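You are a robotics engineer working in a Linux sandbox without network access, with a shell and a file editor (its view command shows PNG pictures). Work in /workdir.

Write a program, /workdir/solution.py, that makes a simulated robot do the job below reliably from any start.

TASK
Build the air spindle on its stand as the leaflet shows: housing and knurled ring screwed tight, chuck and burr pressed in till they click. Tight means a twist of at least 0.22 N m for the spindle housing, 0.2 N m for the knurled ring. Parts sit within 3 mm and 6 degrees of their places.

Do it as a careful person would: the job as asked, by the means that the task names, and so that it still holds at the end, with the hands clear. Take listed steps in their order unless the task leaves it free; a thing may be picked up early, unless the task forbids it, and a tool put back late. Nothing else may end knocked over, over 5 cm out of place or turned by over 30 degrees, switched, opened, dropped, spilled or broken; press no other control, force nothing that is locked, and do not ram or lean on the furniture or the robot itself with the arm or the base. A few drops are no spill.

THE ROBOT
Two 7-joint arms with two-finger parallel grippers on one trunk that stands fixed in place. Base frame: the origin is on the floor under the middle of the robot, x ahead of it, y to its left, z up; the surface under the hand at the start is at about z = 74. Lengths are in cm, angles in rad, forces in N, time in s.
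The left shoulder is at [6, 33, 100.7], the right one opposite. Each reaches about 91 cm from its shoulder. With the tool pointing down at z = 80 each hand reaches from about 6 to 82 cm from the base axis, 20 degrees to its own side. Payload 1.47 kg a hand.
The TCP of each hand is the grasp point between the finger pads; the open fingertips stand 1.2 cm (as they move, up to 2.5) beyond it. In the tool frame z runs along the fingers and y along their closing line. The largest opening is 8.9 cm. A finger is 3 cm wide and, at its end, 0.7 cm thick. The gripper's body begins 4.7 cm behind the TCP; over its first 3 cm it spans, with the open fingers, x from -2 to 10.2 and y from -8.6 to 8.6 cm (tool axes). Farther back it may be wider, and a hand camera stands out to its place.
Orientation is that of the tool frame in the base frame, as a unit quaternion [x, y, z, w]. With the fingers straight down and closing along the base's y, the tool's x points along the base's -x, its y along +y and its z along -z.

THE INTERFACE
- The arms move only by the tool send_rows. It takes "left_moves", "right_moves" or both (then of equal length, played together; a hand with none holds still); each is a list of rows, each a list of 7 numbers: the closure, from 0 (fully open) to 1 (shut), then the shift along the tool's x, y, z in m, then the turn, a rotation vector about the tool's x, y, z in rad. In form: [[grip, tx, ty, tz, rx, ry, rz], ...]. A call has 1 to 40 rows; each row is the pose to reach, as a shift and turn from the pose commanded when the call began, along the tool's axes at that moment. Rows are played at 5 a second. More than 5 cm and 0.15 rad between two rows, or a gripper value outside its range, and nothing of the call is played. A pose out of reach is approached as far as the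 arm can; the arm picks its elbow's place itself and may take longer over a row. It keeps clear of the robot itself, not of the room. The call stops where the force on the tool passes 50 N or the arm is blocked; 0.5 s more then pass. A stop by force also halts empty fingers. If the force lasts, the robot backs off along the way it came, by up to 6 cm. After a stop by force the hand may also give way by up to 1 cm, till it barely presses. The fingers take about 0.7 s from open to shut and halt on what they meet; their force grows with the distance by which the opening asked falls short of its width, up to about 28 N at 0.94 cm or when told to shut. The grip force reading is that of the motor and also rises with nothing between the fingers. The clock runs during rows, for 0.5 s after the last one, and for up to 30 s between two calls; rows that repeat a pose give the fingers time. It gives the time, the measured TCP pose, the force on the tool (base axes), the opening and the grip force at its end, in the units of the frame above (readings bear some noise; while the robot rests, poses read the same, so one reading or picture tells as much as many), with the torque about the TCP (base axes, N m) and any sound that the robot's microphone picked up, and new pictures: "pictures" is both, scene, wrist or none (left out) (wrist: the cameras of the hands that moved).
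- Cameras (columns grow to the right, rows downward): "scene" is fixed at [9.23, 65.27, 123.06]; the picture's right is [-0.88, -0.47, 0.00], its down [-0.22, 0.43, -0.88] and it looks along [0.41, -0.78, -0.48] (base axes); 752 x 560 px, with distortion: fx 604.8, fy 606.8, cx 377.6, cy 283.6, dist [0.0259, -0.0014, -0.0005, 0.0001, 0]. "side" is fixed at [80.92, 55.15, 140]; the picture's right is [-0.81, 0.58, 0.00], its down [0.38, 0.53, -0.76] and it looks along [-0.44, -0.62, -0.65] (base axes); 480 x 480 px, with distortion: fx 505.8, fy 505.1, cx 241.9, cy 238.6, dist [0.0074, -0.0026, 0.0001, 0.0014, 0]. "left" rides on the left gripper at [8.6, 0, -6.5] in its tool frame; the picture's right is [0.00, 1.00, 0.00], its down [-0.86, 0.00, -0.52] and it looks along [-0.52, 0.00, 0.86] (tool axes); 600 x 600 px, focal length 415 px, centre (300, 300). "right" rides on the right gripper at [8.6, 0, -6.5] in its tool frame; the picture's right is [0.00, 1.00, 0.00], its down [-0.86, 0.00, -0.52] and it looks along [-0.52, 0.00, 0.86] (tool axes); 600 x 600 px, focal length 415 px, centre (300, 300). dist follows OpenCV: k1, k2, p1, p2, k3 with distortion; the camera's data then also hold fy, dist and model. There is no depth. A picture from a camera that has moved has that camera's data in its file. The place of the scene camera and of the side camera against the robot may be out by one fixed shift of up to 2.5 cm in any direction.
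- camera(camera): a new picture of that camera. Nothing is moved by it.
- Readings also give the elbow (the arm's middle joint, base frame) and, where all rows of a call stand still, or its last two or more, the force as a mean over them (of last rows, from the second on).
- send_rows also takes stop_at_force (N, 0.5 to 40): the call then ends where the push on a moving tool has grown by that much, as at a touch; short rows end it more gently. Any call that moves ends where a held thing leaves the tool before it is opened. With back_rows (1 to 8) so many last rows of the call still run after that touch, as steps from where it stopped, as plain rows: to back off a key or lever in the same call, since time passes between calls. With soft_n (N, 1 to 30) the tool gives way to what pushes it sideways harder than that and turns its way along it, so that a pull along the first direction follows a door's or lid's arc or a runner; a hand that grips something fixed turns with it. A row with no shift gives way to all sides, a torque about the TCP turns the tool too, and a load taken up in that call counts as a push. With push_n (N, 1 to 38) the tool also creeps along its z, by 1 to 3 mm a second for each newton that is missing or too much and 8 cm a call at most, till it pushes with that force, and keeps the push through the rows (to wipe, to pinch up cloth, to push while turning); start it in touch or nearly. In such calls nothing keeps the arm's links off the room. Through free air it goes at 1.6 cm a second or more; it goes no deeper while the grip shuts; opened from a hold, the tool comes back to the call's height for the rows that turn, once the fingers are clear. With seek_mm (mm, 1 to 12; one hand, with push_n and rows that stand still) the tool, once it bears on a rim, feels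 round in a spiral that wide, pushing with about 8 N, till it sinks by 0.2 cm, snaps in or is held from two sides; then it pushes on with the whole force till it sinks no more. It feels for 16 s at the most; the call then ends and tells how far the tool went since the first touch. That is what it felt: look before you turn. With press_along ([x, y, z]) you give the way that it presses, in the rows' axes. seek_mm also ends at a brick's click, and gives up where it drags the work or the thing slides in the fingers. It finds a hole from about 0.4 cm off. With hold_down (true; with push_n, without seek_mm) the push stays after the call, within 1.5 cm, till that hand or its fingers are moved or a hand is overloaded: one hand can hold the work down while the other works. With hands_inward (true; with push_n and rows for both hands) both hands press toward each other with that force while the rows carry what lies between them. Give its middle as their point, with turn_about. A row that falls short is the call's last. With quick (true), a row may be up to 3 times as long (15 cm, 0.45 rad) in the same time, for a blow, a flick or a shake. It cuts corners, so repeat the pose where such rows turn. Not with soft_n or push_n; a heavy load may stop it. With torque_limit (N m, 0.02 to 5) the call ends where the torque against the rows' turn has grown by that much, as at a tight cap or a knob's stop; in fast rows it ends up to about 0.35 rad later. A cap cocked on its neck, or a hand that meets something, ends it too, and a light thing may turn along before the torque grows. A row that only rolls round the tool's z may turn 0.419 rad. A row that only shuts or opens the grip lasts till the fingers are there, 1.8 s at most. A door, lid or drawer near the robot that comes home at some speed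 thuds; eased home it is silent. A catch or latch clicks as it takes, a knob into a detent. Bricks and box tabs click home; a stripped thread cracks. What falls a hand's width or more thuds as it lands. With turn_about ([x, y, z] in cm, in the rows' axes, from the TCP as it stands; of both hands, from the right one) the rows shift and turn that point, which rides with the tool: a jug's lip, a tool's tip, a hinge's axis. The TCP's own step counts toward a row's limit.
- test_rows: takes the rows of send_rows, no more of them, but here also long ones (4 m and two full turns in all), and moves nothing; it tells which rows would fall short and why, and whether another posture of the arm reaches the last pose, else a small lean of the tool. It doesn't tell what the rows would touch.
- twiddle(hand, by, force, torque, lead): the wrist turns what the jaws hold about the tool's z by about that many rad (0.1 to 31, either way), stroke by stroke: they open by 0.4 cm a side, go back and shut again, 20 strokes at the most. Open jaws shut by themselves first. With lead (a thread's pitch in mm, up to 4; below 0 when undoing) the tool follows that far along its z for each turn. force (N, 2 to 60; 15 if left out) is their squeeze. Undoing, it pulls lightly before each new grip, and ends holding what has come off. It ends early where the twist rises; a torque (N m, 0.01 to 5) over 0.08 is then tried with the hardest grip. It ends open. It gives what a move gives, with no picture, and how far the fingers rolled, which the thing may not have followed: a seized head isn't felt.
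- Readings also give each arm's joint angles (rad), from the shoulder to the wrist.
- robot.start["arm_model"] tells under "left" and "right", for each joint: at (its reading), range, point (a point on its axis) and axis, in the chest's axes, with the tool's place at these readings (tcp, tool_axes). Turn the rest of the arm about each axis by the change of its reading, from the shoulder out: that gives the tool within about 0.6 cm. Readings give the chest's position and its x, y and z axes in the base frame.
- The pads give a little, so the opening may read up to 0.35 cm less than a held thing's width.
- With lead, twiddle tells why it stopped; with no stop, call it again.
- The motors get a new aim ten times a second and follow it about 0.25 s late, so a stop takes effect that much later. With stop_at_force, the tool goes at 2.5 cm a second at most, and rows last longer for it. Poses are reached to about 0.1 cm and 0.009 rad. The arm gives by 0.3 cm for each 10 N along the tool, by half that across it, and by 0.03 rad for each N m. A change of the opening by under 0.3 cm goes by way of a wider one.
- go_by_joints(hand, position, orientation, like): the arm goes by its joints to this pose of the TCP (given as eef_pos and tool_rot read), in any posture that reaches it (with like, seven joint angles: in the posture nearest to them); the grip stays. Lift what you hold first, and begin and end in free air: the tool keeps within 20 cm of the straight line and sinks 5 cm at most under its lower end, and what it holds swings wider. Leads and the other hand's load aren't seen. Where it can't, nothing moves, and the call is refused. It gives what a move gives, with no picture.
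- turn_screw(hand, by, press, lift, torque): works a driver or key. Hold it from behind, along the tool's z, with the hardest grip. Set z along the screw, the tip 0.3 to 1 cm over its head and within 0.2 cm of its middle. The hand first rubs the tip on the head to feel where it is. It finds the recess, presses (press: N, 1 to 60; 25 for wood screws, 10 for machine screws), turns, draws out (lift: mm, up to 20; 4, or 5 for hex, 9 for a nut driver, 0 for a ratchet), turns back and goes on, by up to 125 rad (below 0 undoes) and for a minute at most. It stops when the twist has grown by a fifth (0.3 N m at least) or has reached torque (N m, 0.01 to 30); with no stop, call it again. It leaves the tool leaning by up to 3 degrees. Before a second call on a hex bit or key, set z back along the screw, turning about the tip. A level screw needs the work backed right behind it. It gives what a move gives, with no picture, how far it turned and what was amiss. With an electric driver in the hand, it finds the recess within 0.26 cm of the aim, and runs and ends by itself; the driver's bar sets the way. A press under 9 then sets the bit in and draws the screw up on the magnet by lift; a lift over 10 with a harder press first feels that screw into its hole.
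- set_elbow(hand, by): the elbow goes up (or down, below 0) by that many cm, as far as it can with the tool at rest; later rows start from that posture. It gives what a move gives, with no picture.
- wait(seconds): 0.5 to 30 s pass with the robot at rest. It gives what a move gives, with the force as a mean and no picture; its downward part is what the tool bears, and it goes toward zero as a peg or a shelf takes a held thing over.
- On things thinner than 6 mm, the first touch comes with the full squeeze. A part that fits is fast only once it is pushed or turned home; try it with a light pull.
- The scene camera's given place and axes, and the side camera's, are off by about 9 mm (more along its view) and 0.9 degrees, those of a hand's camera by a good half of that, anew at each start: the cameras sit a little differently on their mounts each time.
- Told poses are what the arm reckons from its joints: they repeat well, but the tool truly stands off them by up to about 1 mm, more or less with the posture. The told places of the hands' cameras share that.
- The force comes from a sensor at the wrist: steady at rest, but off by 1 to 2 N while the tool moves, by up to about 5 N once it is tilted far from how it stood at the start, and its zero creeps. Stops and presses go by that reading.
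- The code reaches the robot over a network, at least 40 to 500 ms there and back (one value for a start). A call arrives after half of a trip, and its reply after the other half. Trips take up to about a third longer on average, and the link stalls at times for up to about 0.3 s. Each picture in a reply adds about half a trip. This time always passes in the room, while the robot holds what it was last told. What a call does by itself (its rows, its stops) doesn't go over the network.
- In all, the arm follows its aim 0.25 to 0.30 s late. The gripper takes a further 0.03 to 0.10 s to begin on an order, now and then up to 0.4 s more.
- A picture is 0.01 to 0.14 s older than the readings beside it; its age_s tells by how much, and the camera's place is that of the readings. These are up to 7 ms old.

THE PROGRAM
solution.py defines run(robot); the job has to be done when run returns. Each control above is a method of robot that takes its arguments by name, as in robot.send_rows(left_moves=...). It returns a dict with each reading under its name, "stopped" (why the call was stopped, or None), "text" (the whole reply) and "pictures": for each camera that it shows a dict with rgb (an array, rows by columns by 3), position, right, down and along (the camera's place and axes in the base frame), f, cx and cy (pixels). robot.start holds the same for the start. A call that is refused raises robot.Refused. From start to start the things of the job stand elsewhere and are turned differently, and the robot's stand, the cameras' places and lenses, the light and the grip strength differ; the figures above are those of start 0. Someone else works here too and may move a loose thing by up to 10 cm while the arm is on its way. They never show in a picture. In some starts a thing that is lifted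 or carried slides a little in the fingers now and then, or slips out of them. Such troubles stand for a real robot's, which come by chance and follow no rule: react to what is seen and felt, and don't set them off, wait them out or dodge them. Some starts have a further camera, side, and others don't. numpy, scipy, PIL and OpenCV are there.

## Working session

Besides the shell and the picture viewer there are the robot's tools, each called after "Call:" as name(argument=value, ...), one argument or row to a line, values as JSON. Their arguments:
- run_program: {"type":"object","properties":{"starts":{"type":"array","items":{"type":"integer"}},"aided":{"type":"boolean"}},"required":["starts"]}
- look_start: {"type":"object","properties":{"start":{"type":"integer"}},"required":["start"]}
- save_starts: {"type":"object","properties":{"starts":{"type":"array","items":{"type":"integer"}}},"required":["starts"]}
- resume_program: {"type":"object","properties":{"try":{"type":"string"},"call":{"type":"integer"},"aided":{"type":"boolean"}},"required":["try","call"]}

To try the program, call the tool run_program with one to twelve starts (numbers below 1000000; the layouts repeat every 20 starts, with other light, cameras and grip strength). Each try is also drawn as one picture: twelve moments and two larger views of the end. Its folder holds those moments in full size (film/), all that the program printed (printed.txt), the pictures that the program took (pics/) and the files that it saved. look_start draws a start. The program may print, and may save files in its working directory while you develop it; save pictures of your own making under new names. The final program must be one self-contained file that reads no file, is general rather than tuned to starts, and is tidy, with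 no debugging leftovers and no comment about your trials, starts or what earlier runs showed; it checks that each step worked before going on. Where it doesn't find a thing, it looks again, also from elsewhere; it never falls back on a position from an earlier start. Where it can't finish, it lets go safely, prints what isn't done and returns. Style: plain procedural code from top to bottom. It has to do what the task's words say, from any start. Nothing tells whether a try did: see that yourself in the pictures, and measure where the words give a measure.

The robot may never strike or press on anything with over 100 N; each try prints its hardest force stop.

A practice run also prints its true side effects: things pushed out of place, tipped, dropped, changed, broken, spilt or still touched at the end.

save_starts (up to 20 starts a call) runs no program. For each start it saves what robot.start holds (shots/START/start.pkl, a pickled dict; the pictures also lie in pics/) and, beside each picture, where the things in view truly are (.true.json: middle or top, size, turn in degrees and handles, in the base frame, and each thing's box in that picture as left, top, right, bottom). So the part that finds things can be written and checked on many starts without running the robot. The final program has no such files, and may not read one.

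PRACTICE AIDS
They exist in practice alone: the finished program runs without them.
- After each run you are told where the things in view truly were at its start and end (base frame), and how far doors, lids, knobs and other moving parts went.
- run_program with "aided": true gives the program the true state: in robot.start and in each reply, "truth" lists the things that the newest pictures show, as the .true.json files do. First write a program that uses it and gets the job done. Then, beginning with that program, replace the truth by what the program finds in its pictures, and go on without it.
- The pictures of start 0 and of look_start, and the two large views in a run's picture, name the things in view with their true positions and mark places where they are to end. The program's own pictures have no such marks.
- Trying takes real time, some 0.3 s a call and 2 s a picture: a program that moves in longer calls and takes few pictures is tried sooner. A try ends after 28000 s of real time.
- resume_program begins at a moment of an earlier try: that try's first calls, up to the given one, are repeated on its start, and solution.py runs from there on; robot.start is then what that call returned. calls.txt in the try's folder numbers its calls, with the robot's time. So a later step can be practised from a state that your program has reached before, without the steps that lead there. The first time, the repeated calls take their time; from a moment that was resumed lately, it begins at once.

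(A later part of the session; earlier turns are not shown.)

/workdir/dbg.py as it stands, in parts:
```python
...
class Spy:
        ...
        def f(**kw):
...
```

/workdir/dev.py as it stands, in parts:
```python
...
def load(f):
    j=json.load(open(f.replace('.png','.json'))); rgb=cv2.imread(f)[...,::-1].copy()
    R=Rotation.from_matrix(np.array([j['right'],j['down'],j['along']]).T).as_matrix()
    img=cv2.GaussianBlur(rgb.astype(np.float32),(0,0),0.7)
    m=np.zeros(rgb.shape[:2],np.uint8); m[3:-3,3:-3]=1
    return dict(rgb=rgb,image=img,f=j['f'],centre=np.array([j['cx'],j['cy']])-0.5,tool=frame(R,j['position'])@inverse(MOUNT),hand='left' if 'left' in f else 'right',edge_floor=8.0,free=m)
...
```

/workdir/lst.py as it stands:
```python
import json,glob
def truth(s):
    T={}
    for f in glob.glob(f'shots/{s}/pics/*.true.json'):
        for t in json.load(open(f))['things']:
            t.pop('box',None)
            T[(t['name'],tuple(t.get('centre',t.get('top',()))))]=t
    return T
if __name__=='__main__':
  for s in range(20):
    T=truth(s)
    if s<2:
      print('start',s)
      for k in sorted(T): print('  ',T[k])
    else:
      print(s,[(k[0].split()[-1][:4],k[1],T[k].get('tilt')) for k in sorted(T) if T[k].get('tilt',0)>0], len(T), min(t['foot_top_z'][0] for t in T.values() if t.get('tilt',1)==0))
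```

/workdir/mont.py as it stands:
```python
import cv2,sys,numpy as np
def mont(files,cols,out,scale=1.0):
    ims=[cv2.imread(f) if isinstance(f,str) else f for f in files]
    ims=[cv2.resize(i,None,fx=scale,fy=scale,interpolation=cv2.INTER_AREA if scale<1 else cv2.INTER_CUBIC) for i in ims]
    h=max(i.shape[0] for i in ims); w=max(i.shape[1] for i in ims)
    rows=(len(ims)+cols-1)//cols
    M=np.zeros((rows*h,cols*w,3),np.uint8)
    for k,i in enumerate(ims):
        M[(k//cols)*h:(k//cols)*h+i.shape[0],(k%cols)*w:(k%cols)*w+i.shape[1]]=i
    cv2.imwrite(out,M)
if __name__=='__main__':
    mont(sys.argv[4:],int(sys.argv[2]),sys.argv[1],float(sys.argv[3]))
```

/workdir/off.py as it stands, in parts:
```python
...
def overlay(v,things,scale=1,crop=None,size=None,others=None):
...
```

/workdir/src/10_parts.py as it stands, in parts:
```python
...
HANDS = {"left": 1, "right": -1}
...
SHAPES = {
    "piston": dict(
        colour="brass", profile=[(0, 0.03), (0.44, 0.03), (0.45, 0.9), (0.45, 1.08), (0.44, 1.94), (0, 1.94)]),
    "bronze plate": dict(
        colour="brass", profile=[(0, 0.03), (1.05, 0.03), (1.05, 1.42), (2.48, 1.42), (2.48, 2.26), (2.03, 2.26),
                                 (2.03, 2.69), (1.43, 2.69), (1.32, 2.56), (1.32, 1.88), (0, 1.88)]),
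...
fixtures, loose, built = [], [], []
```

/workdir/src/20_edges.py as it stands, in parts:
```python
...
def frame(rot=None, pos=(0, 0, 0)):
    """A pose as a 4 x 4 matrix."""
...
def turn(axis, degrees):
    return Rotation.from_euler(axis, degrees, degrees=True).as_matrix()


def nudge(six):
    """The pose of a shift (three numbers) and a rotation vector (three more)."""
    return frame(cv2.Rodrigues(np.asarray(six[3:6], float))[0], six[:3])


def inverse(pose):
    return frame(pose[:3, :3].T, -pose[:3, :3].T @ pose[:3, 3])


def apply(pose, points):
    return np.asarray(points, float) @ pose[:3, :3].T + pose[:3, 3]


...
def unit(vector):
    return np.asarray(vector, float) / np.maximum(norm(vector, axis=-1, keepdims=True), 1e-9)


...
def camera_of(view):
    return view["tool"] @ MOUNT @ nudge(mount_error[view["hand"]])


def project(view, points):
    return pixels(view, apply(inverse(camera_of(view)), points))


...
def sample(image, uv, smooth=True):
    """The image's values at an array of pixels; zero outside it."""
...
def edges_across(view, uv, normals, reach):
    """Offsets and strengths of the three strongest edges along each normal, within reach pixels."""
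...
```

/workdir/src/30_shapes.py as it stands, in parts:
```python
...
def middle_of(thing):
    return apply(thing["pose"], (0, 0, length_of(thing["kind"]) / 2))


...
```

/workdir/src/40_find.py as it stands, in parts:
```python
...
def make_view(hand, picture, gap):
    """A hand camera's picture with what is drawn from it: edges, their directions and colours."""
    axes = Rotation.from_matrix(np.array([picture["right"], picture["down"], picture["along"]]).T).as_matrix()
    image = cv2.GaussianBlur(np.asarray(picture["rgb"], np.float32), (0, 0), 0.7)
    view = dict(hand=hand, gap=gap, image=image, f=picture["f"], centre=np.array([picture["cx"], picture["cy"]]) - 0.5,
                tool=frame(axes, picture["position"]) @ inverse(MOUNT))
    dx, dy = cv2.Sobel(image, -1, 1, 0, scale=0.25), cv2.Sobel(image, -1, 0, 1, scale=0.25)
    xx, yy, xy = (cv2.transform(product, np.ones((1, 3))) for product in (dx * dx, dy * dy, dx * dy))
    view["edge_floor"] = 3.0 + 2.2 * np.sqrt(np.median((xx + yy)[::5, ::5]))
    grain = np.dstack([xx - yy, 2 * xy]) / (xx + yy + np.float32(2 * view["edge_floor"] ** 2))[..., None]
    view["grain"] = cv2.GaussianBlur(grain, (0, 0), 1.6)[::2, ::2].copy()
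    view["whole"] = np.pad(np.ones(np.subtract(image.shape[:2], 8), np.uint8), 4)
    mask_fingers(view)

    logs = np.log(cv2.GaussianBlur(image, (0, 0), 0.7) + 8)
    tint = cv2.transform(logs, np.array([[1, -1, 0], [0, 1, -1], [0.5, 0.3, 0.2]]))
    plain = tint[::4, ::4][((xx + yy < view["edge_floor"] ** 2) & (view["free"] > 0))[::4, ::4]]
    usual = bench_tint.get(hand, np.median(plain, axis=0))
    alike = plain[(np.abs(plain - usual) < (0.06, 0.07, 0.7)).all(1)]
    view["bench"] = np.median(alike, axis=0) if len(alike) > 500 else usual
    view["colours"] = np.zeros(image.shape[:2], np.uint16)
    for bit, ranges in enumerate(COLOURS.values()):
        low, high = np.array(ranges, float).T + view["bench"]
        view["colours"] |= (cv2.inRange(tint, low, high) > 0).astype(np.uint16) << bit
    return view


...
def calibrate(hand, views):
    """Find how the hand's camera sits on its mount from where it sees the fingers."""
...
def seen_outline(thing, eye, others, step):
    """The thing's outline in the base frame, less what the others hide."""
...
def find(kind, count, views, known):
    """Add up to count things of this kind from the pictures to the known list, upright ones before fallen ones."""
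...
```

View /workdir/start0/pics/000_scene.png

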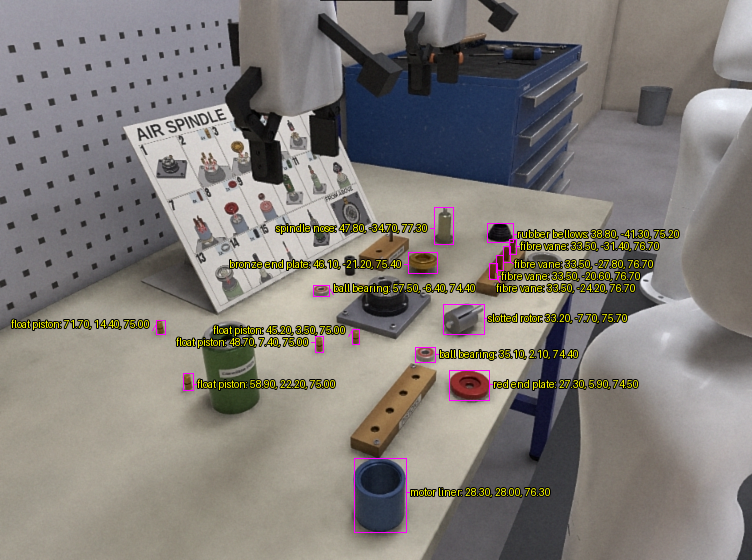

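```bash
cd /workdir; ls v | head -50; ls runs; ls runs/006_start1 runs/006_start1/pics runs/006_start1/st; cat runs/006_start1/dbg.txt | cut -c1-260
```

```text
G.pkl
G2.pkl
a.png
b.png
ps.txt
x.npy
002_start0
003_start0
004_start0
005_start0
005_start21
005_start23
005_start35
006_start1
006_start10
006_start15
006_start18
006_start19
006_start2
006_start3
006_start4
006_start5
006_start7
006_start8
006_start9
runs/006_start1:
calls.txt
dbg.txt
film
film.png
pics
printed.txt
solution.py
st
start.pkl

runs/006_start1/pics:
000_left.json
000_left.png
000_right.json
000_right.png
000_scene.json
000_scene.png
000_side.json
000_side.png
004_left.json
004_left.png
006_left.json
006_left.png
009_left.json
009_left.png
013_right.json
013_right.png
015_right.json
015_right.png
018_right.json
018_right.png

runs/006_start1/st:
10.pkl
12.pkl
14.pkl
3.pkl
5.pkl
7.pkl
state_survey.pkl
   0.0    #1 send_ro r 16  [36.04, -46.05, 101.94] F [0.0, -0.1, 0.1] Tz 0.0 gap 8.87 
   4.3    #2 send_ro l 18  [40.77, 42.55, 102.05] F [0.0, -0.1, -0.2] Tz 0.0 gap 8.87 
   8.7    #3 pic
   8.7    #4 send_ro l 10  [58.84, 40.62, 102.13] F [0.0, -0.1, -0.3] Tz 0.0 gap 8.87 
  11.7    #5 pic
  11.7    #6 send_ro l 11  [50.7, 19.55, 102.02] F [-0.1, -0.1, -0.3] Tz 0.01 gap 8.87 
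  14.9    #7 pic
  14.9    #8 send_ro l 12  [36.05, 46.08, 102.05] F [0.1, -0.2, 0.1] Tz 0.0 gap 8.87 
  18.3    #9 send_ro r 11  [40.73, -23.61, 102.08] F [-0.3, 0.0, -0.4] Tz -0.03 gap 8.87 
  21.2    #10 pic
  21.2    #11 send_ro r 10  [58.8, -21.57, 102.07] F [-0.4, 0.2, -0.3] Tz -0.03 gap 8.87 
  24.2    #12 pic
  24.2    #13 send_ro r 10  [50.78, -0.59, 102.13] F [-0.4, 0.0, 0.0] Tz -0.04 gap 8.87 
  27.2    #14 pic
  27.2 SNAP survey call 14 cpu 13
  27.2    #15 test_ro r 2  None F None Tz 0 gap None 
  27.2 {'stopped': None, 'text': 'right hand would fall short: row 2 (row 2: the arm is stretched; short by 52.9 cm and 0.0 rad; no clear posture reaches the last pose from here)', 'right hand would fall short': 'row 2 (row 2: the arm is stretched; short by 52
```

```bash
cd /workdir; ls runs/002_start0/pics runs/003_start0/pics runs/004_start0/pics | grep png | tr '\n' ' '; ls pics; python3 mont.py v/a.png 3 0.75 runs/006_start1/pics/0{04,06,09}_left.png runs/006_start1/pics/0{13,15,18}_right.png; cat runs/006_start1/calls.txt | cut -c1-150
```

```text
000_left.png 000_right.png 000_scene.png 000_side.png 003_right.png 006_right.png 008_right.png 010_right.png 013_right.png 015_right.png 016_right.png 019_right.png 022_right.png 000_left.png 000_right.png 000_scene.png 000_side.png 003_left.png 005_left.png 008_left.png 010_left.png 012_left.png 014_left.png 068_right.png 070_right.png 072_right.png 075_right.png 080_right.png 082_right.png 085_right.png 087_right.png 090_right.png 092_right.png 094_right.png 097_right.png 099_right.png 101_right.png 000_left.png 000_right.png 000_scene.png 000_side.png 002_right.png 003_right.png 004_right.png 006_right.png 007_right.png 008_right.png 009_right.png 010_right.png 011_right.png 013_right.png 014_right.png 015_right.png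 016_right.png 017_right.png 018_right.png 020_right.png 021_right.png 022_right.png 023_right.png 024_right.png 026_right.png 027_right.png 028_right.png 029_right.png 1 4.3 s send_rows
2 8.7 s send_rows
3 8.8 s camera
4 11.7 s send_rows
5 11.8 s camera
6 14.9 s send_rows
7 15.0 s camera
8 18.3 s send_rows
9 21.2 s send_rows
10 21.3 s camera
11 24.2 s send_rows
12 24.4 s camera
13 27.2 s send_rows
14 27.4 s camera
15 39.2 s test_rows
```

View /workdir/v/a.png

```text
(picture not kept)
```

```bash
cd /workdir; python3 mont.py v/a.png 3 0.6 runs/002_start0/pics/0{03,06,08,10,13,15,16,19,22}_right.png
```

```text
(no output)
```

View /workdir/v/a.png

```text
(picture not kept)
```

```bash
cd /workdir; cat >> off.py <<'EOF'
def pic(f):
    h,g,p,st,tr=pickle.load(open(f,'rb')); p=dict(p); p['rgb']=cv2.imdecode(p['rgb'],1); return h,g,p,st,tr
def restore(st):
    for k,v in st.items():
        g=globals()[k]; g.clear(); (g.update if isinstance(g,dict) else g.extend)(v)
def startpic(d,h):
    p=json.load(open(f'{d}/pics/000_{h}.json')); p['rgb']=cv2.imread(f'{d}/pics/000_{h}.png')[...,::-1]; return p
def pics(d): return sorted(glob.glob(d+'/st/[0-9]*.pkl'),key=lambda f:int(f.split('/')[-1][:-4]))
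EOF
cat runs/006_start1/pics/000_left.json; python3 - <<'EOF'
import pickle
s=pickle.load(open('/workdir/runs/006_start1/start.pkl','rb')); print(s.keys()); print(s['truth'][:3], len(s['truth']))
EOF
cat > t11.py <<'EOF'
from off import *
import off
for s in map(int,sys.argv[1:]):
    d=f'runs/006_start{s}'; T=pickle.load(open(d+'/start.pkl','rb'))['truth']; t0=time.time()
    restore(pickle.load(open(d+'/st/state_survey.pkl','rb'))); fixtures.clear(); loose.clear()
    V=[make_view(h,p,g) for h,g,p,_,_ in map(pic,pics(d))]
    r=[]
    for k in ('stand','base'):
        fixtures.clear(); r+=[(k,round(t['score'],2),round(t['share'],2),t['pose'][:3,3]) for t in find(k,1,V,fixtures)]
    F=[make_view(h,startpic(d,h),8.88) for h in HANDS]
    for k in ('stand',):
        fixtures.clear(); r+=[('F'+k,round(t['score'],2),round(t['share'],2),t['pose'][:3,3]) for t in find(k,1,F,fixtures)]
    print(s,r)
EOF
python3 t11.py 1 2 3 4 5 7 8 9 10 15 18 19
```

```text
{"position": [29.57, 26.18, 112.92], "right": [-0.0028, 1.0, -0.0008], "down": [0.8554, 0.0028, 0.518], "along": [0.518, 0.0008, -0.8554], "f": 415.3, "cx": 300.0, "cy": 300.0, "age_s": 0.047}dict_keys(['stopped', 'text', 'time_s', 'left_eef_pos', 'left_tool_rot', 'left_force', 'left_wrist_torque', 'left_finger_gap', 'left_grasp_force', 'left_joint angles', 'left_elbow', 'right_eef_pos', 'right_tool_rot', 'right_force', 'right_wrist_torque', 'right_finger_gap', 'right_grasp_force', 'right_joint angles', 'right_elbow', 'chest position', 'chest axes', 'truth', 'arm_model'])
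[{'name': 'float piston', 'centre': [48.1, 5.4, 76.2], 'size': [0.9, 0.9, 2.0], 'yaw': -22.0, 'tilt': 0, 'foot_top_z': [75.2, 77.2]}, {'name': 'fibre vane', 'centre': [38.5, -5.6, 76.7], 'size': [1.0, 0.3, 3.8], 'yaw': 0.0, 'tilt': 0, 'foot_top_z': [74.8, 78.5]}, {'name': 'float piston', 'centre': [57.2, 5.4, 75.0], 'size': [0.9, 0.9, 2.0], 'yaw': 58.0, 'tilt': 0, 'foot_top_z': [74.0, 76.0]}] 16
1 [('stand', np.float64(0.88), np.float64(0.89), array([50.39,  9.05, 73.97])), ('Fstand', np.float64(0.82), np.float64(0.82), array([50.49,  8.97, 73.87]))]
2 [('stand', np.float64(0.78), np.float64(0.8), array([55.57,  4.14, 74.08])), ('Fstand', np.float64(0.82), np.float64(0.82), array([55.31,  3.85, 74.1 ]))]
3 [('stand', np.float64(0.87), np.float64(0.89), array([55.62, -5.88, 73.99])), ('base', np.float64(0.21), np.float64(0.5), array([55.55, -6.24, 73.24])), ('Fstand', np.float64(0.89), np.float64(0.92), array([55.51, -5.91, 74.09]))]
4 [('stand', np.float64(0.75), np.float64(0.78), array([45.45, -5.72, 74.02])), ('Fstand', np.float64(0.91), np.float64(0.91), array([45.15, -6.08, 74.12]))]
5 [('stand', np.float64(0.81), np.float64(0.83), array([45.54, -5.84, 74.01])), ('base', np.float64(0.24), np.float64(0.45), array([45.44, -5.93, 73.03])), ('Fstand', np.float64(0.84), np.float64(0.84), array([45.5 , -5.9 , 73.97]))]
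7 [('stand', np.float64(0.79), np.float64(0.79), array([50.59, -6.05, 74.04])), ('base', np.float64(0.24), np.float64(0.42), array([50.5 , -5.97, 73.04])), ('Fstand', np.float64(0.96), np.float64(0.96), array([50.48, -5.83, 74.04]))]
8 [('stand', np.float64(0.75), np.float64(0.79), array([55.62, -5.81, 74.07])), ('Fstand', np.float64(0.83), np.float64(0.87), array([55.46, -5.91, 74.  ]))]
9 [('stand', np.float64(0.84), np.float64(0.85), array([50.59, -0.83, 74.08])), ('Fstand', np.float64(0.88), np.float64(0.88), array([50.53, -1.03, 73.95]))]
10 [('stand', np.float64(0.86), np.float64(0.89), array([45.51,  3.91, 73.98])), ('Fstand', np.float64(0.82), np.float64(0.84), array([45.31,  3.92, 74.13]))]
15 [('stand', np.float64(0.82), np.float64(0.83), array([65.34, -6.05, 74.09])), ('Fstand', np.float64(0.95), np.float64(0.98), array([65.33, -6.13, 74.27]))]
18 [('stand', np.float64(0.7), np.float64(0.73), array([50.48, -5.86, 73.93])), ('Fstand', np.float64(0.96), np.float64(0.96), array([50.4 , -6.04, 73.89]))]
19 [('stand', np.float64(0.82), np.float64(0.83), array([45.62, -5.81, 74.2 ])), ('base', np.float64(0.25), np.float64(0.44), array([45.53, -5.98, 72.9 ])), ('Fstand', np.float64(0.93), np.float64(0.93), array([45.34, -5.96, 74.12]))]
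```

```bash
cd /workdir; cat > t12.py <<'EOF'
from off import *
T,st,L=pickle.load(open(f'runs/005_start21/log.pkl','rb'))
print([(t,h) for t,h,g,p in L])
V=[make_view(h,p,g) for tag,h,g,p in L]
for h in HANDS: calibrate(h,[v for v in V if v['hand']==h])
find('stand',1,V,fixtures); P=fixtures[0]['pose']; P[2,3]=74; b=dict(kind='base',pose=P)
S=[v for v,l in zip(V,L) if l[0].startswith('stand')]
ims=[overlay(v,[b],crop=15,size=500) for v in S[:6]]
mont(ims,3,'v/a.png')
EOF
python3 t12.py
```

```text
[('start', 'left'), ('start', 'right'), ('survey', 'left'), ('survey', 'left'), ('survey', 'left'), ('stand', 'left'), ('stand', 'left'), ('stand', 'left'), ('survey', 'right'), ('survey', 'right'), ('survey', 'right'), ('stand', 'right'), ('stand', 'right'), ('stand', 'right')]
```

View /workdir/v/a.png

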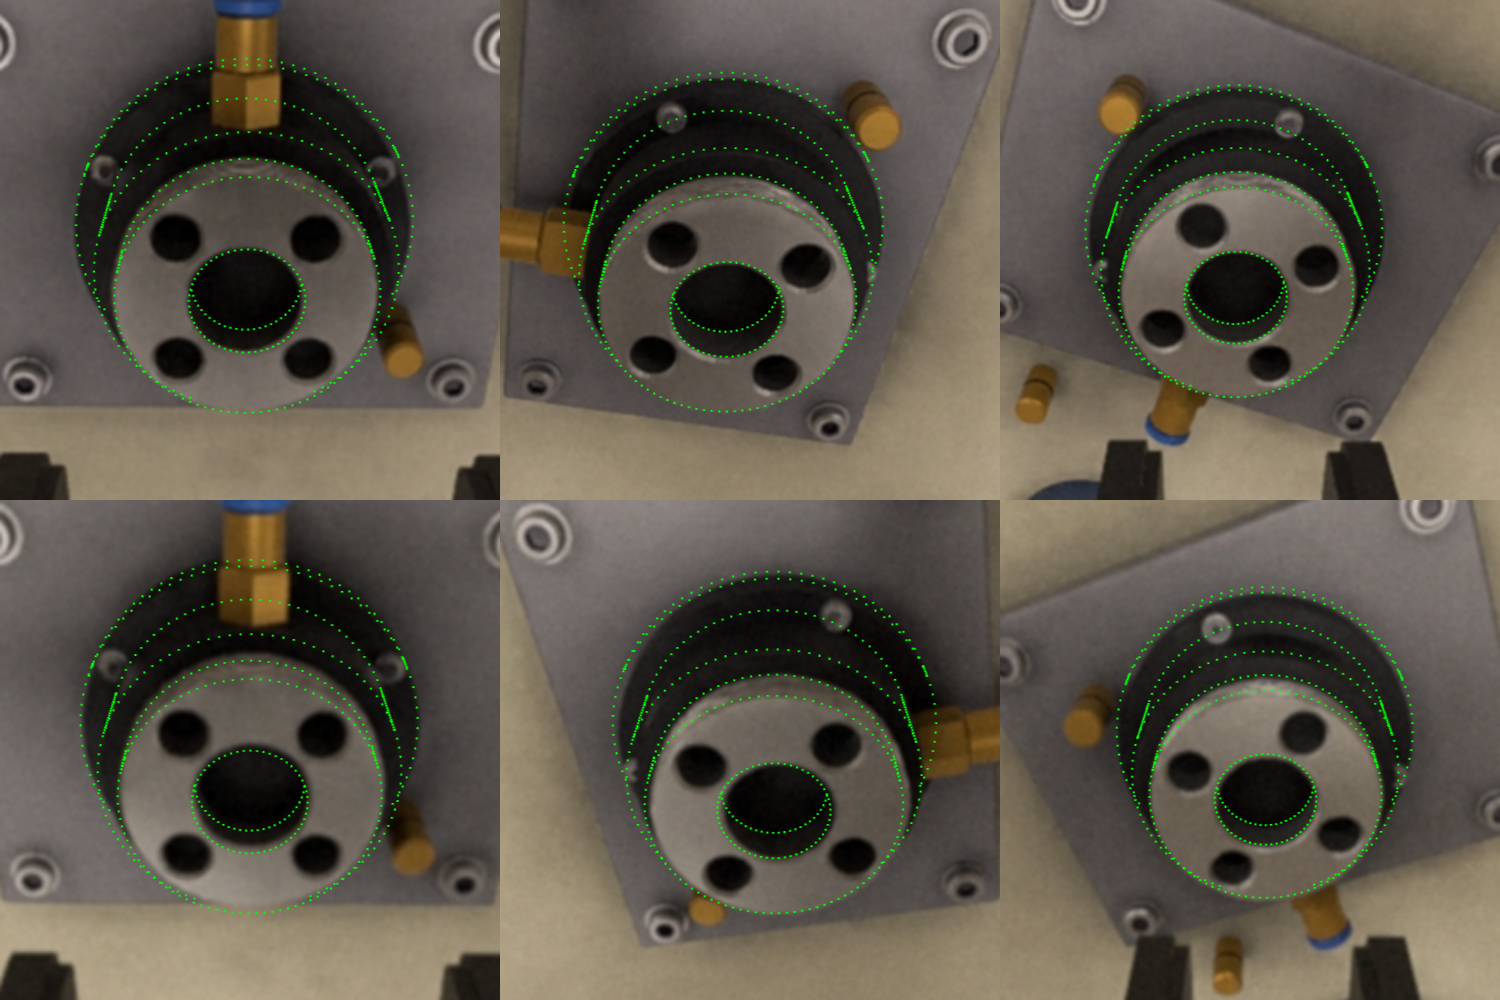

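```bash
cd /workdir; python3 - <<'EOF'
from lst import truth
import numpy as np
for s in range(20):
    T=truth(s); v=np.mean([k[1] for k in T if 'vane' in k[0]],0); print(s,(v[:2]+(12,20)).round(1),sum('vane' in k[0] for k in T),end=' | ')
print()
for k,t in sorted(truth(5).items()): print(t)
EOF
cat > t13.py <<'EOF'
from off import *
T,st,L=pickle.load(open(f'runs/005_start0/log.pkl','rb'))
print([(i,t,h) for i,(t,h,g,p) in enumerate(L)])
EOF
python3 t13.py; python3 - <<'EOF'
import cv2,sys
sys.path.insert(0,'/workdir')
from mont import mont
a=cv2.imread('/workdir/runs/002_start0/pics/022_right.png')[10:150,190:330]
b=cv2.imread('/workdir/runs/006_start1/pics/015_right.png')[390:460,196:266]
c=cv2.imread('/workdir/runs/006_start1/pics/013_right.png')[365:435,416:486]
mont([cv2.resize(x,(490,490),interpolation=cv2.INTER_CUBIC) for x in (a,b,c)],3,'/workdir/v/a.png')
EOF
```

```text
0 [45.5 -6. ] 4 | 1 [50.5  9. ] 4 | 2 [55.5  4. ] 4 | 3 [55.5 -6. ] 4 | 4 [45.5 -6. ] 4 | 5 [45.5 -6. ] 4 | 6 [50.5 -1. ] 4 | 7 [50.5 -6. ] 4 | 8 [55.5 -6. ] 4 | 9 [50.5 -1. ] 4 | 10 [45.5  4. ] 4 | 11 [55.5 -6. ] 4 | 12 [45.5 -6. ] 4 | 13 [45.5 -1. ] 4 | 14 [45.5 -6. ] 4 | 15 [65.5 -6. ] 4 | 16 [60.5 -1. ] 4 | 17 [45.5 -1. ] 4 | 18 [50.5 -6. ] 4 | 19 [45.5 -6. ] 4 | 
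{'name': 'ball bearing', 'centre': [47.4, 21.9, 74.4], 'size': [2.6, 2.6, 0.8], 'yaw': -91.0, 'tilt': 0, 'foot_top_z': [74.0, 74.8]}
{'name': 'ball bearing', 'centre': [51.3, 11.4, 74.4], 'size': [2.6, 2.6, 0.8], 'yaw': -165.0, 'tilt': 0, 'foot_top_z': [74.0, 74.8]}
{'name': 'bronze end plate', 'centre': [30.4, -8.9, 75.4], 'size': [5.0, 5.0, 2.7], 'yaw': -174.0, 'tilt': 0, 'foot_top_z': [74.0, 76.7]}
{'name': 'fibre vane', 'centre': [33.5, -31.4, 76.7], 'size': [1.0, 0.3, 3.8], 'yaw': 0.0, 'tilt': 0, 'foot_top_z': [74.8, 78.5]}
{'name': 'fibre vane', 'centre': [33.5, -27.8, 76.7], 'size': [1.0, 0.3, 3.8], 'yaw': 0.0, 'tilt': 0, 'foot_top_z': [74.8, 78.5]}
{'name': 'fibre vane', 'centre': [33.5, -24.2, 76.7], 'size': [1.0, 0.3, 3.8], 'yaw': 0.0, 'tilt': 0, 'foot_top_z': [74.8, 78.5]}
{'name': 'fibre vane', 'centre': [33.5, -20.6, 76.7], 'size': [1.0, 0.3, 3.8], 'yaw': 0.0, 'tilt': 0, 'foot_top_z': [74.8, 78.5]}
{'name': 'float piston', 'centre': [24.5, -3.2, 75.0], 'size': [0.9, 0.9, 2.0], 'yaw': -96.0, 'tilt': 0, 'foot_top_z': [74.0, 76.0]}
{'name': 'float piston', 'centre': [35.8, 3.8, 75.0], 'size': [0.9, 0.9, 2.0], 'yaw': -114.0, 'tilt': 0, 'foot_top_z': [74.0, 76.0]}
{'name': 'float piston', 'centre': [42.0, 30.7, 75.0], 'size': [0.9, 0.9, 2.0], 'yaw': -39.0, 'tilt': 0, 'foot_top_z': [74.0, 76.0]}
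{'name': 'float piston', 'centre': [54.2, -10.0, 75.0], 'size': [0.9, 0.9, 2.0], 'yaw': 136.0, 'tilt': 0, 'foot_top_z': [74.0, 76.0]}
{'name': 'motor liner', 'centre': [44.1, 8.9, 76.3], 'size': [5.0, 5.0, 4.6], 'yaw': 28.0, 'tilt': 0, 'foot_top_z': [74.0, 78.6]}
{'name': 'red end plate', 'centre': [59.9, -18.4, 74.5], 'size': [5.0, 5.0, 1.1], 'yaw': -73.0, 'tilt': 0, 'foot_top_z': [74.0, 75.1]}
{'name': 'rubber bellows', 'centre': [48.2, -18.0, 75.2], 'size': [4.9, 4.9, 2.4], 'yaw': 54.0, 'tilt': 0, 'foot_top_z': [74.0, 76.4]}
{'name': 'slotted rotor', 'centre': [58.2, -3.2, 77.7], 'size': [3.4, 3.4, 7.3], 'yaw': 136.0, 'tilt': 0, 'foot_top_z': [74.0, 81.3]}
{'name': 'spindle nose', 'centre': [60.4, -9.4, 77.3], 'size': [3.5, 3.5, 6.7], 'yaw': 19.0, 'tilt': 0, 'foot_top_z': [74.0, 80.7]}
[(0, 'start', 'left'), (1, 'start', 'right'), (2, 'survey', 'left'), (3, 'survey', 'left'), (4, 'survey', 'left'), (5, 'stand', 'left'), (6, 'stand', 'left'), (7, 'stand', 'left'), (8, 'motor liner', 'left'), (9, 'motor liner', 'left'), (10, 'motor liner', 'left'), (11, 'ball bearing', 'left'), (12, 'ball bearing', 'left'), (13, 'ball bearing', 'left'), (14, 'red end plate', 'left'), (15, 'red end plate', 'left'), (16, 'red end plate', 'left'), (17, 'float piston', 'left'), (18, 'float piston', 'left'), (19, 'float piston', 'left'), (20, 'housing', 'left'), (21, 'housing', 'left'), (22, 'housing', 'left'), (23, 'survey', 'right'), (24, 'survey', 'right'), (25, 'survey', 'right'), (26, 'stand', 'right'), (27, 'stand', 'right'), (28, 'stand', 'right'), (29, 'rubber bellows', 'right'), (30, 'rubber bellows', 'right'), (31, 'rubber bellows', 'right'), (32, 'spindle nose', 'right'), (33, 'spindle nose', 'right'), (34, 'spindle nose', 'right'), (35, 'slotted rotor', 'right'), (36, 'slotted rotor',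 'right'), (37, 'slotted rotor', 'right'), (38, 'bronze end plate', 'right'), (39, 'bronze end plate', 'right'), (40, 'bronze end plate', 'right'), (41, 'fibre vane', 'right'), (42, 'fibre vane', 'right'), (43, 'fibre vane', 'right'), (44, 'chuck', 'right'), (45, 'chuck', 'right'), (46, 'chuck', 'right'), (47, 'burr', 'right'), (48, 'burr', 'right'), (49, 'burr', 'right'), (50, 'ring', 'right'), (51, 'ring', 'right'), (52, 'ring', 'right')]
```

View /workdir/v/a.png

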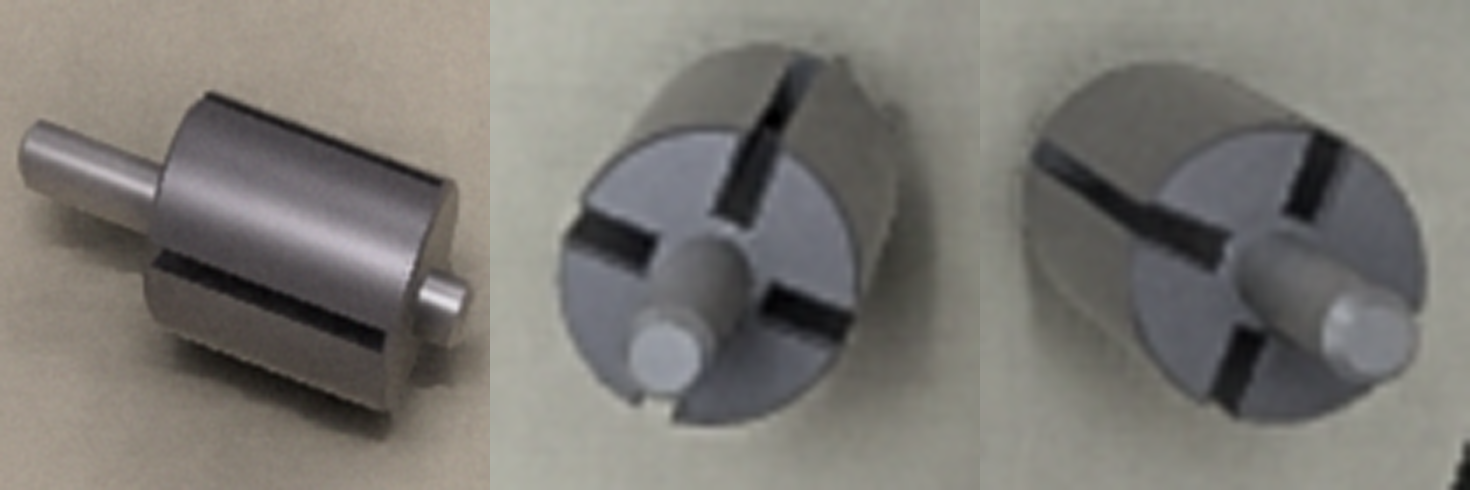

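```bash
cd /workdir; cat >> off.py <<'EOF'
def uncache():
    for f in (section_of,rims_of,skin_of,resting_poses): f.cache_clear()
def pfit(cases,kind,prof,p0,spread,iters=(6,4,3,2,2,1.5),psp=0.3):
    """cases: list of (thing, views, others). prof(p)->profile. Joint fit of the profile and the poses."""
    p=np.array(p0,float); n=len(p); things=[dict(c[0]) for c in cases]
    for reach in iters:
        SHAPES[kind]['profile']=prof(p); uncache(); P0=np.array(prof(p),float); dP=[(np.array(prof(p+1e-4*e),float)-P0)/1e-4 for e in np.eye(n)]
        J=[];O=[];S=[]
        for ci,(t,(_,views,others)) in enumerate(zip(things,cases)):
            for v in views:
                pts=seen_outline(t,camera_of(v)[:3,3],others,0.08); uv=project(v,pts[:,:3]); ok=sample(v['free'],uv,False)>0; pts=pts[ok]; uv=uv[ok]
                if len(pts)<5: continue
                nr=unit(project(v,pts[:,:3]+.01*pts[:,3:])-uv)[:,::-1]*(1,-1)
                loc=apply(inverse(t['pose']),pts[:,:3]); rz=np.stack([np.hypot(loc[:,0],loc[:,1]),loc[:,2]],1)
                a=P0[:-1];d=P0[1:]-a; s=np.clip(((rz[:,None]-a)*d).sum(2)/np.maximum((d*d).sum(1),1e-9),0,1); k=norm(a+s[...,None]*d-rz[:,None],axis=2).argmin(1); s=s[np.arange(len(k)),k][:,None]
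                j=np.zeros((len(pts),n+6*len(cases))); rad=unit(loc*(1,1,0))
                for i in range(n):
                    q=dP[i][k]*(1-s)+dP[i][k+1]*s; j[:,i]=((project(v,apply(t['pose'],loc+1e-4*(rad*q[:,:1]+q[:,1:]*(0,0,1))))-uv)*nr).sum(1)/1e-4
                m=middle_of(t)
                for i,e in enumerate(np.eye(6)): j[:,n+6*ci+i]=((project(v,apply(nudge(1e-4*e),pts[:,:3]-m)+m)-uv)*nr).sum(1)/1e-4
                o,st=edges_across(v,uv,nr,reach); J.append(j);O.append(o);S.append(st/v['edge_floor'])
        J,O,S=map(np.concatenate,(J,O,S)); tr=np.where(S>1,S/(S+3),0); ch=np.zeros(J.shape[1]); r=np.arange(len(J)); sp=np.r_[[psp]*n,np.tile(np.maximum(spread,1e-5),len(cases))]
        for w in np.geomspace(reach*.8,max(.25*reach,.6),5):
            W=tr/(1+((O-(J@ch)[:,None])/w)**2)**2; c=W.argmax(1); ww=W[r,c]/(2*w)**2; H=J.T@(ww[:,None]*J)+np.diag(sp**-2); ch=np.linalg.solve(H,J.T@(ww*O[r,c]))
        p+=ch[:n]
        for ci,t in enumerate(things):
            pv=frame(pos=middle_of(t)); t['pose']=pv@nudge(ch[n+6*ci:n+6*ci+6])@inverse(pv)@t['pose']
    SHAPES[kind]['profile']=prof(p); uncache()
    print(kind,p.round(3).tolist(),'sd',np.sqrt(np.diag(np.linalg.inv(H)))[:n].round(3).tolist())
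    return things
EOF
cat > t13.py <<'EOF'
from off import *
T,st,L=pickle.load(open(f'runs/005_start0/log.pkl','rb'))
V={i:make_view(*L[i][1:2],L[i][3],L[i][2]) for i in (1,23,24,25,35,36,37,47,48,49)}
calibrate('right',list(V.values()))
R=[V[i] for i in (35,36,37)]
t=find('rotor',1,R,loose)[0]
prof=lambda p:[(0,0.02),(p[0],0.02),(p[0],p[1]),(p[2],p[1]),(p[2],p[3]),(p[4],p[3]),(p[4],p[5]),(0,p[5])]
t=pfit([(t,R+[V[25]],[])],'rotor',prof,[.47,.85,1.7,4.9,.47,7.27],[1,1,.1,.05,.05,.1],iters=(10,8,6,4,3,2,2))[0]
print(middle_of(t),[x for x in T if 'rotor' in x['name']])
mont([overlay(v,[t],crop=5,size=450) for v in R],3,'v/a.png')
EOF
python3 t13.py
```

```text
rotor [0.068, 0.87, 1.693, 4.744, 0.494, 7.271] sd [0.011, 0.038, 0.005, 0.038, 0.014, 0.3]
[33.79 -6.02 75.56] [{'name': 'slotted rotor', 'centre': [33.2, -7.7, 75.7], 'size': [3.4, 3.4, 7.3], 'yaw': -21.0, 'tilt': 90, 'foot_top_z': [73.3, 78.1]}]
```

View /workdir/v/a.png

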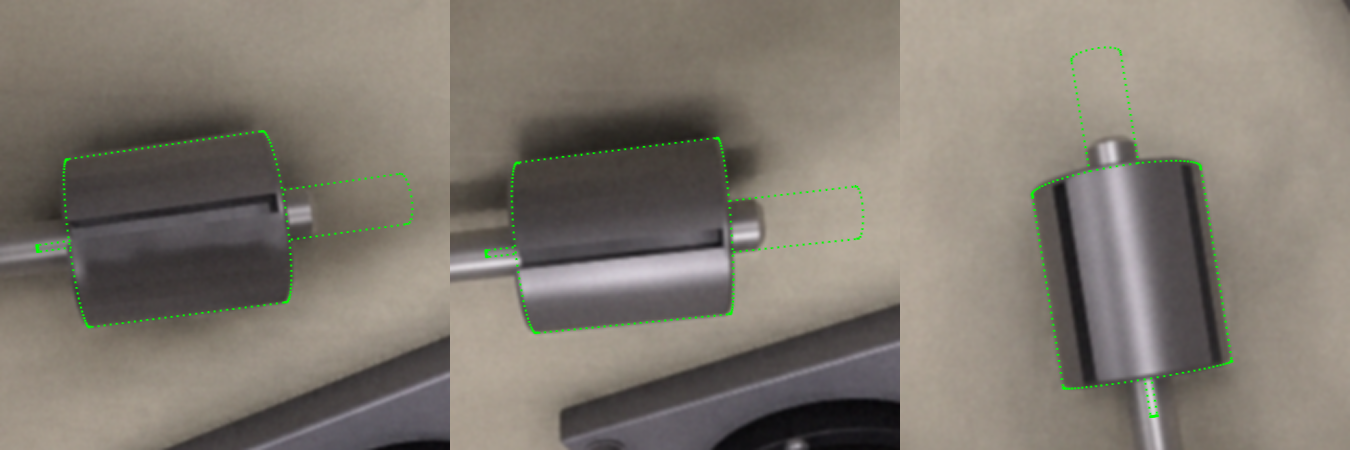

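```bash
cd /workdir; cat > t13.py <<'EOF'
from off import *
T,st,L=pickle.load(open(f'runs/005_start0/log.pkl','rb'))
V={i:make_view(*L[i][1:2],L[i][3],L[i][2]) for i in (1,23,24,25,35,36,37,47,48,49,29,30,31,32,33,34,44,45,46,50,51,52)}
calibrate('right',list(V.values()))
R=[V[i] for i in (35,36,37)]
t=find('rotor',1,R,loose)[0]
t['pose']=t['pose']@frame(turn('y',180),(0,0,5.5))
prof=lambda p:[(0,0.02),(p[0],0.02),(p[0],p[1]),(p[2],p[1]),(p[2],p[3]),(p[4],p[3]),(p[4],p[5]),(0,p[5])]
t=pfit([(t,R+[V[25]],[])],'rotor',prof,[.47,.85,1.7,4.7,.47,7.27],[1,1,.1,.05,.05,.1],iters=(10,8,6,4,3,2,2))[0]
print(middle_of(t),[x for x in T if 'rotor' in x['name']])
ims=[overlay(v,[t],crop=5,size=370) for v in R]
for k,i in (('bellows',29),('nose',32),('chuck',44),('ring',50)):
    R=[V[i+j] for j in range(3)]; t=find(k,1,R,loose)[0]; ims+=[overlay(v,[t],crop=5,size=370) for v in R[:2]]
mont(ims,4,'v/a.png')
EOF
python3 t13.py
```

```text
rotor [0.497, 0.66, 1.696, 4.535, 0.493, 7.095] sd [0.013, 0.017, 0.005, 0.018, 0.007, 0.022]
[33.15 -7.67 75.56] [{'name': 'slotted rotor', 'centre': [33.2, -7.7, 75.7], 'size': [3.4, 3.4, 7.3], 'yaw': -21.0, 'tilt': 90, 'foot_top_z': [73.3, 78.1]}]
```

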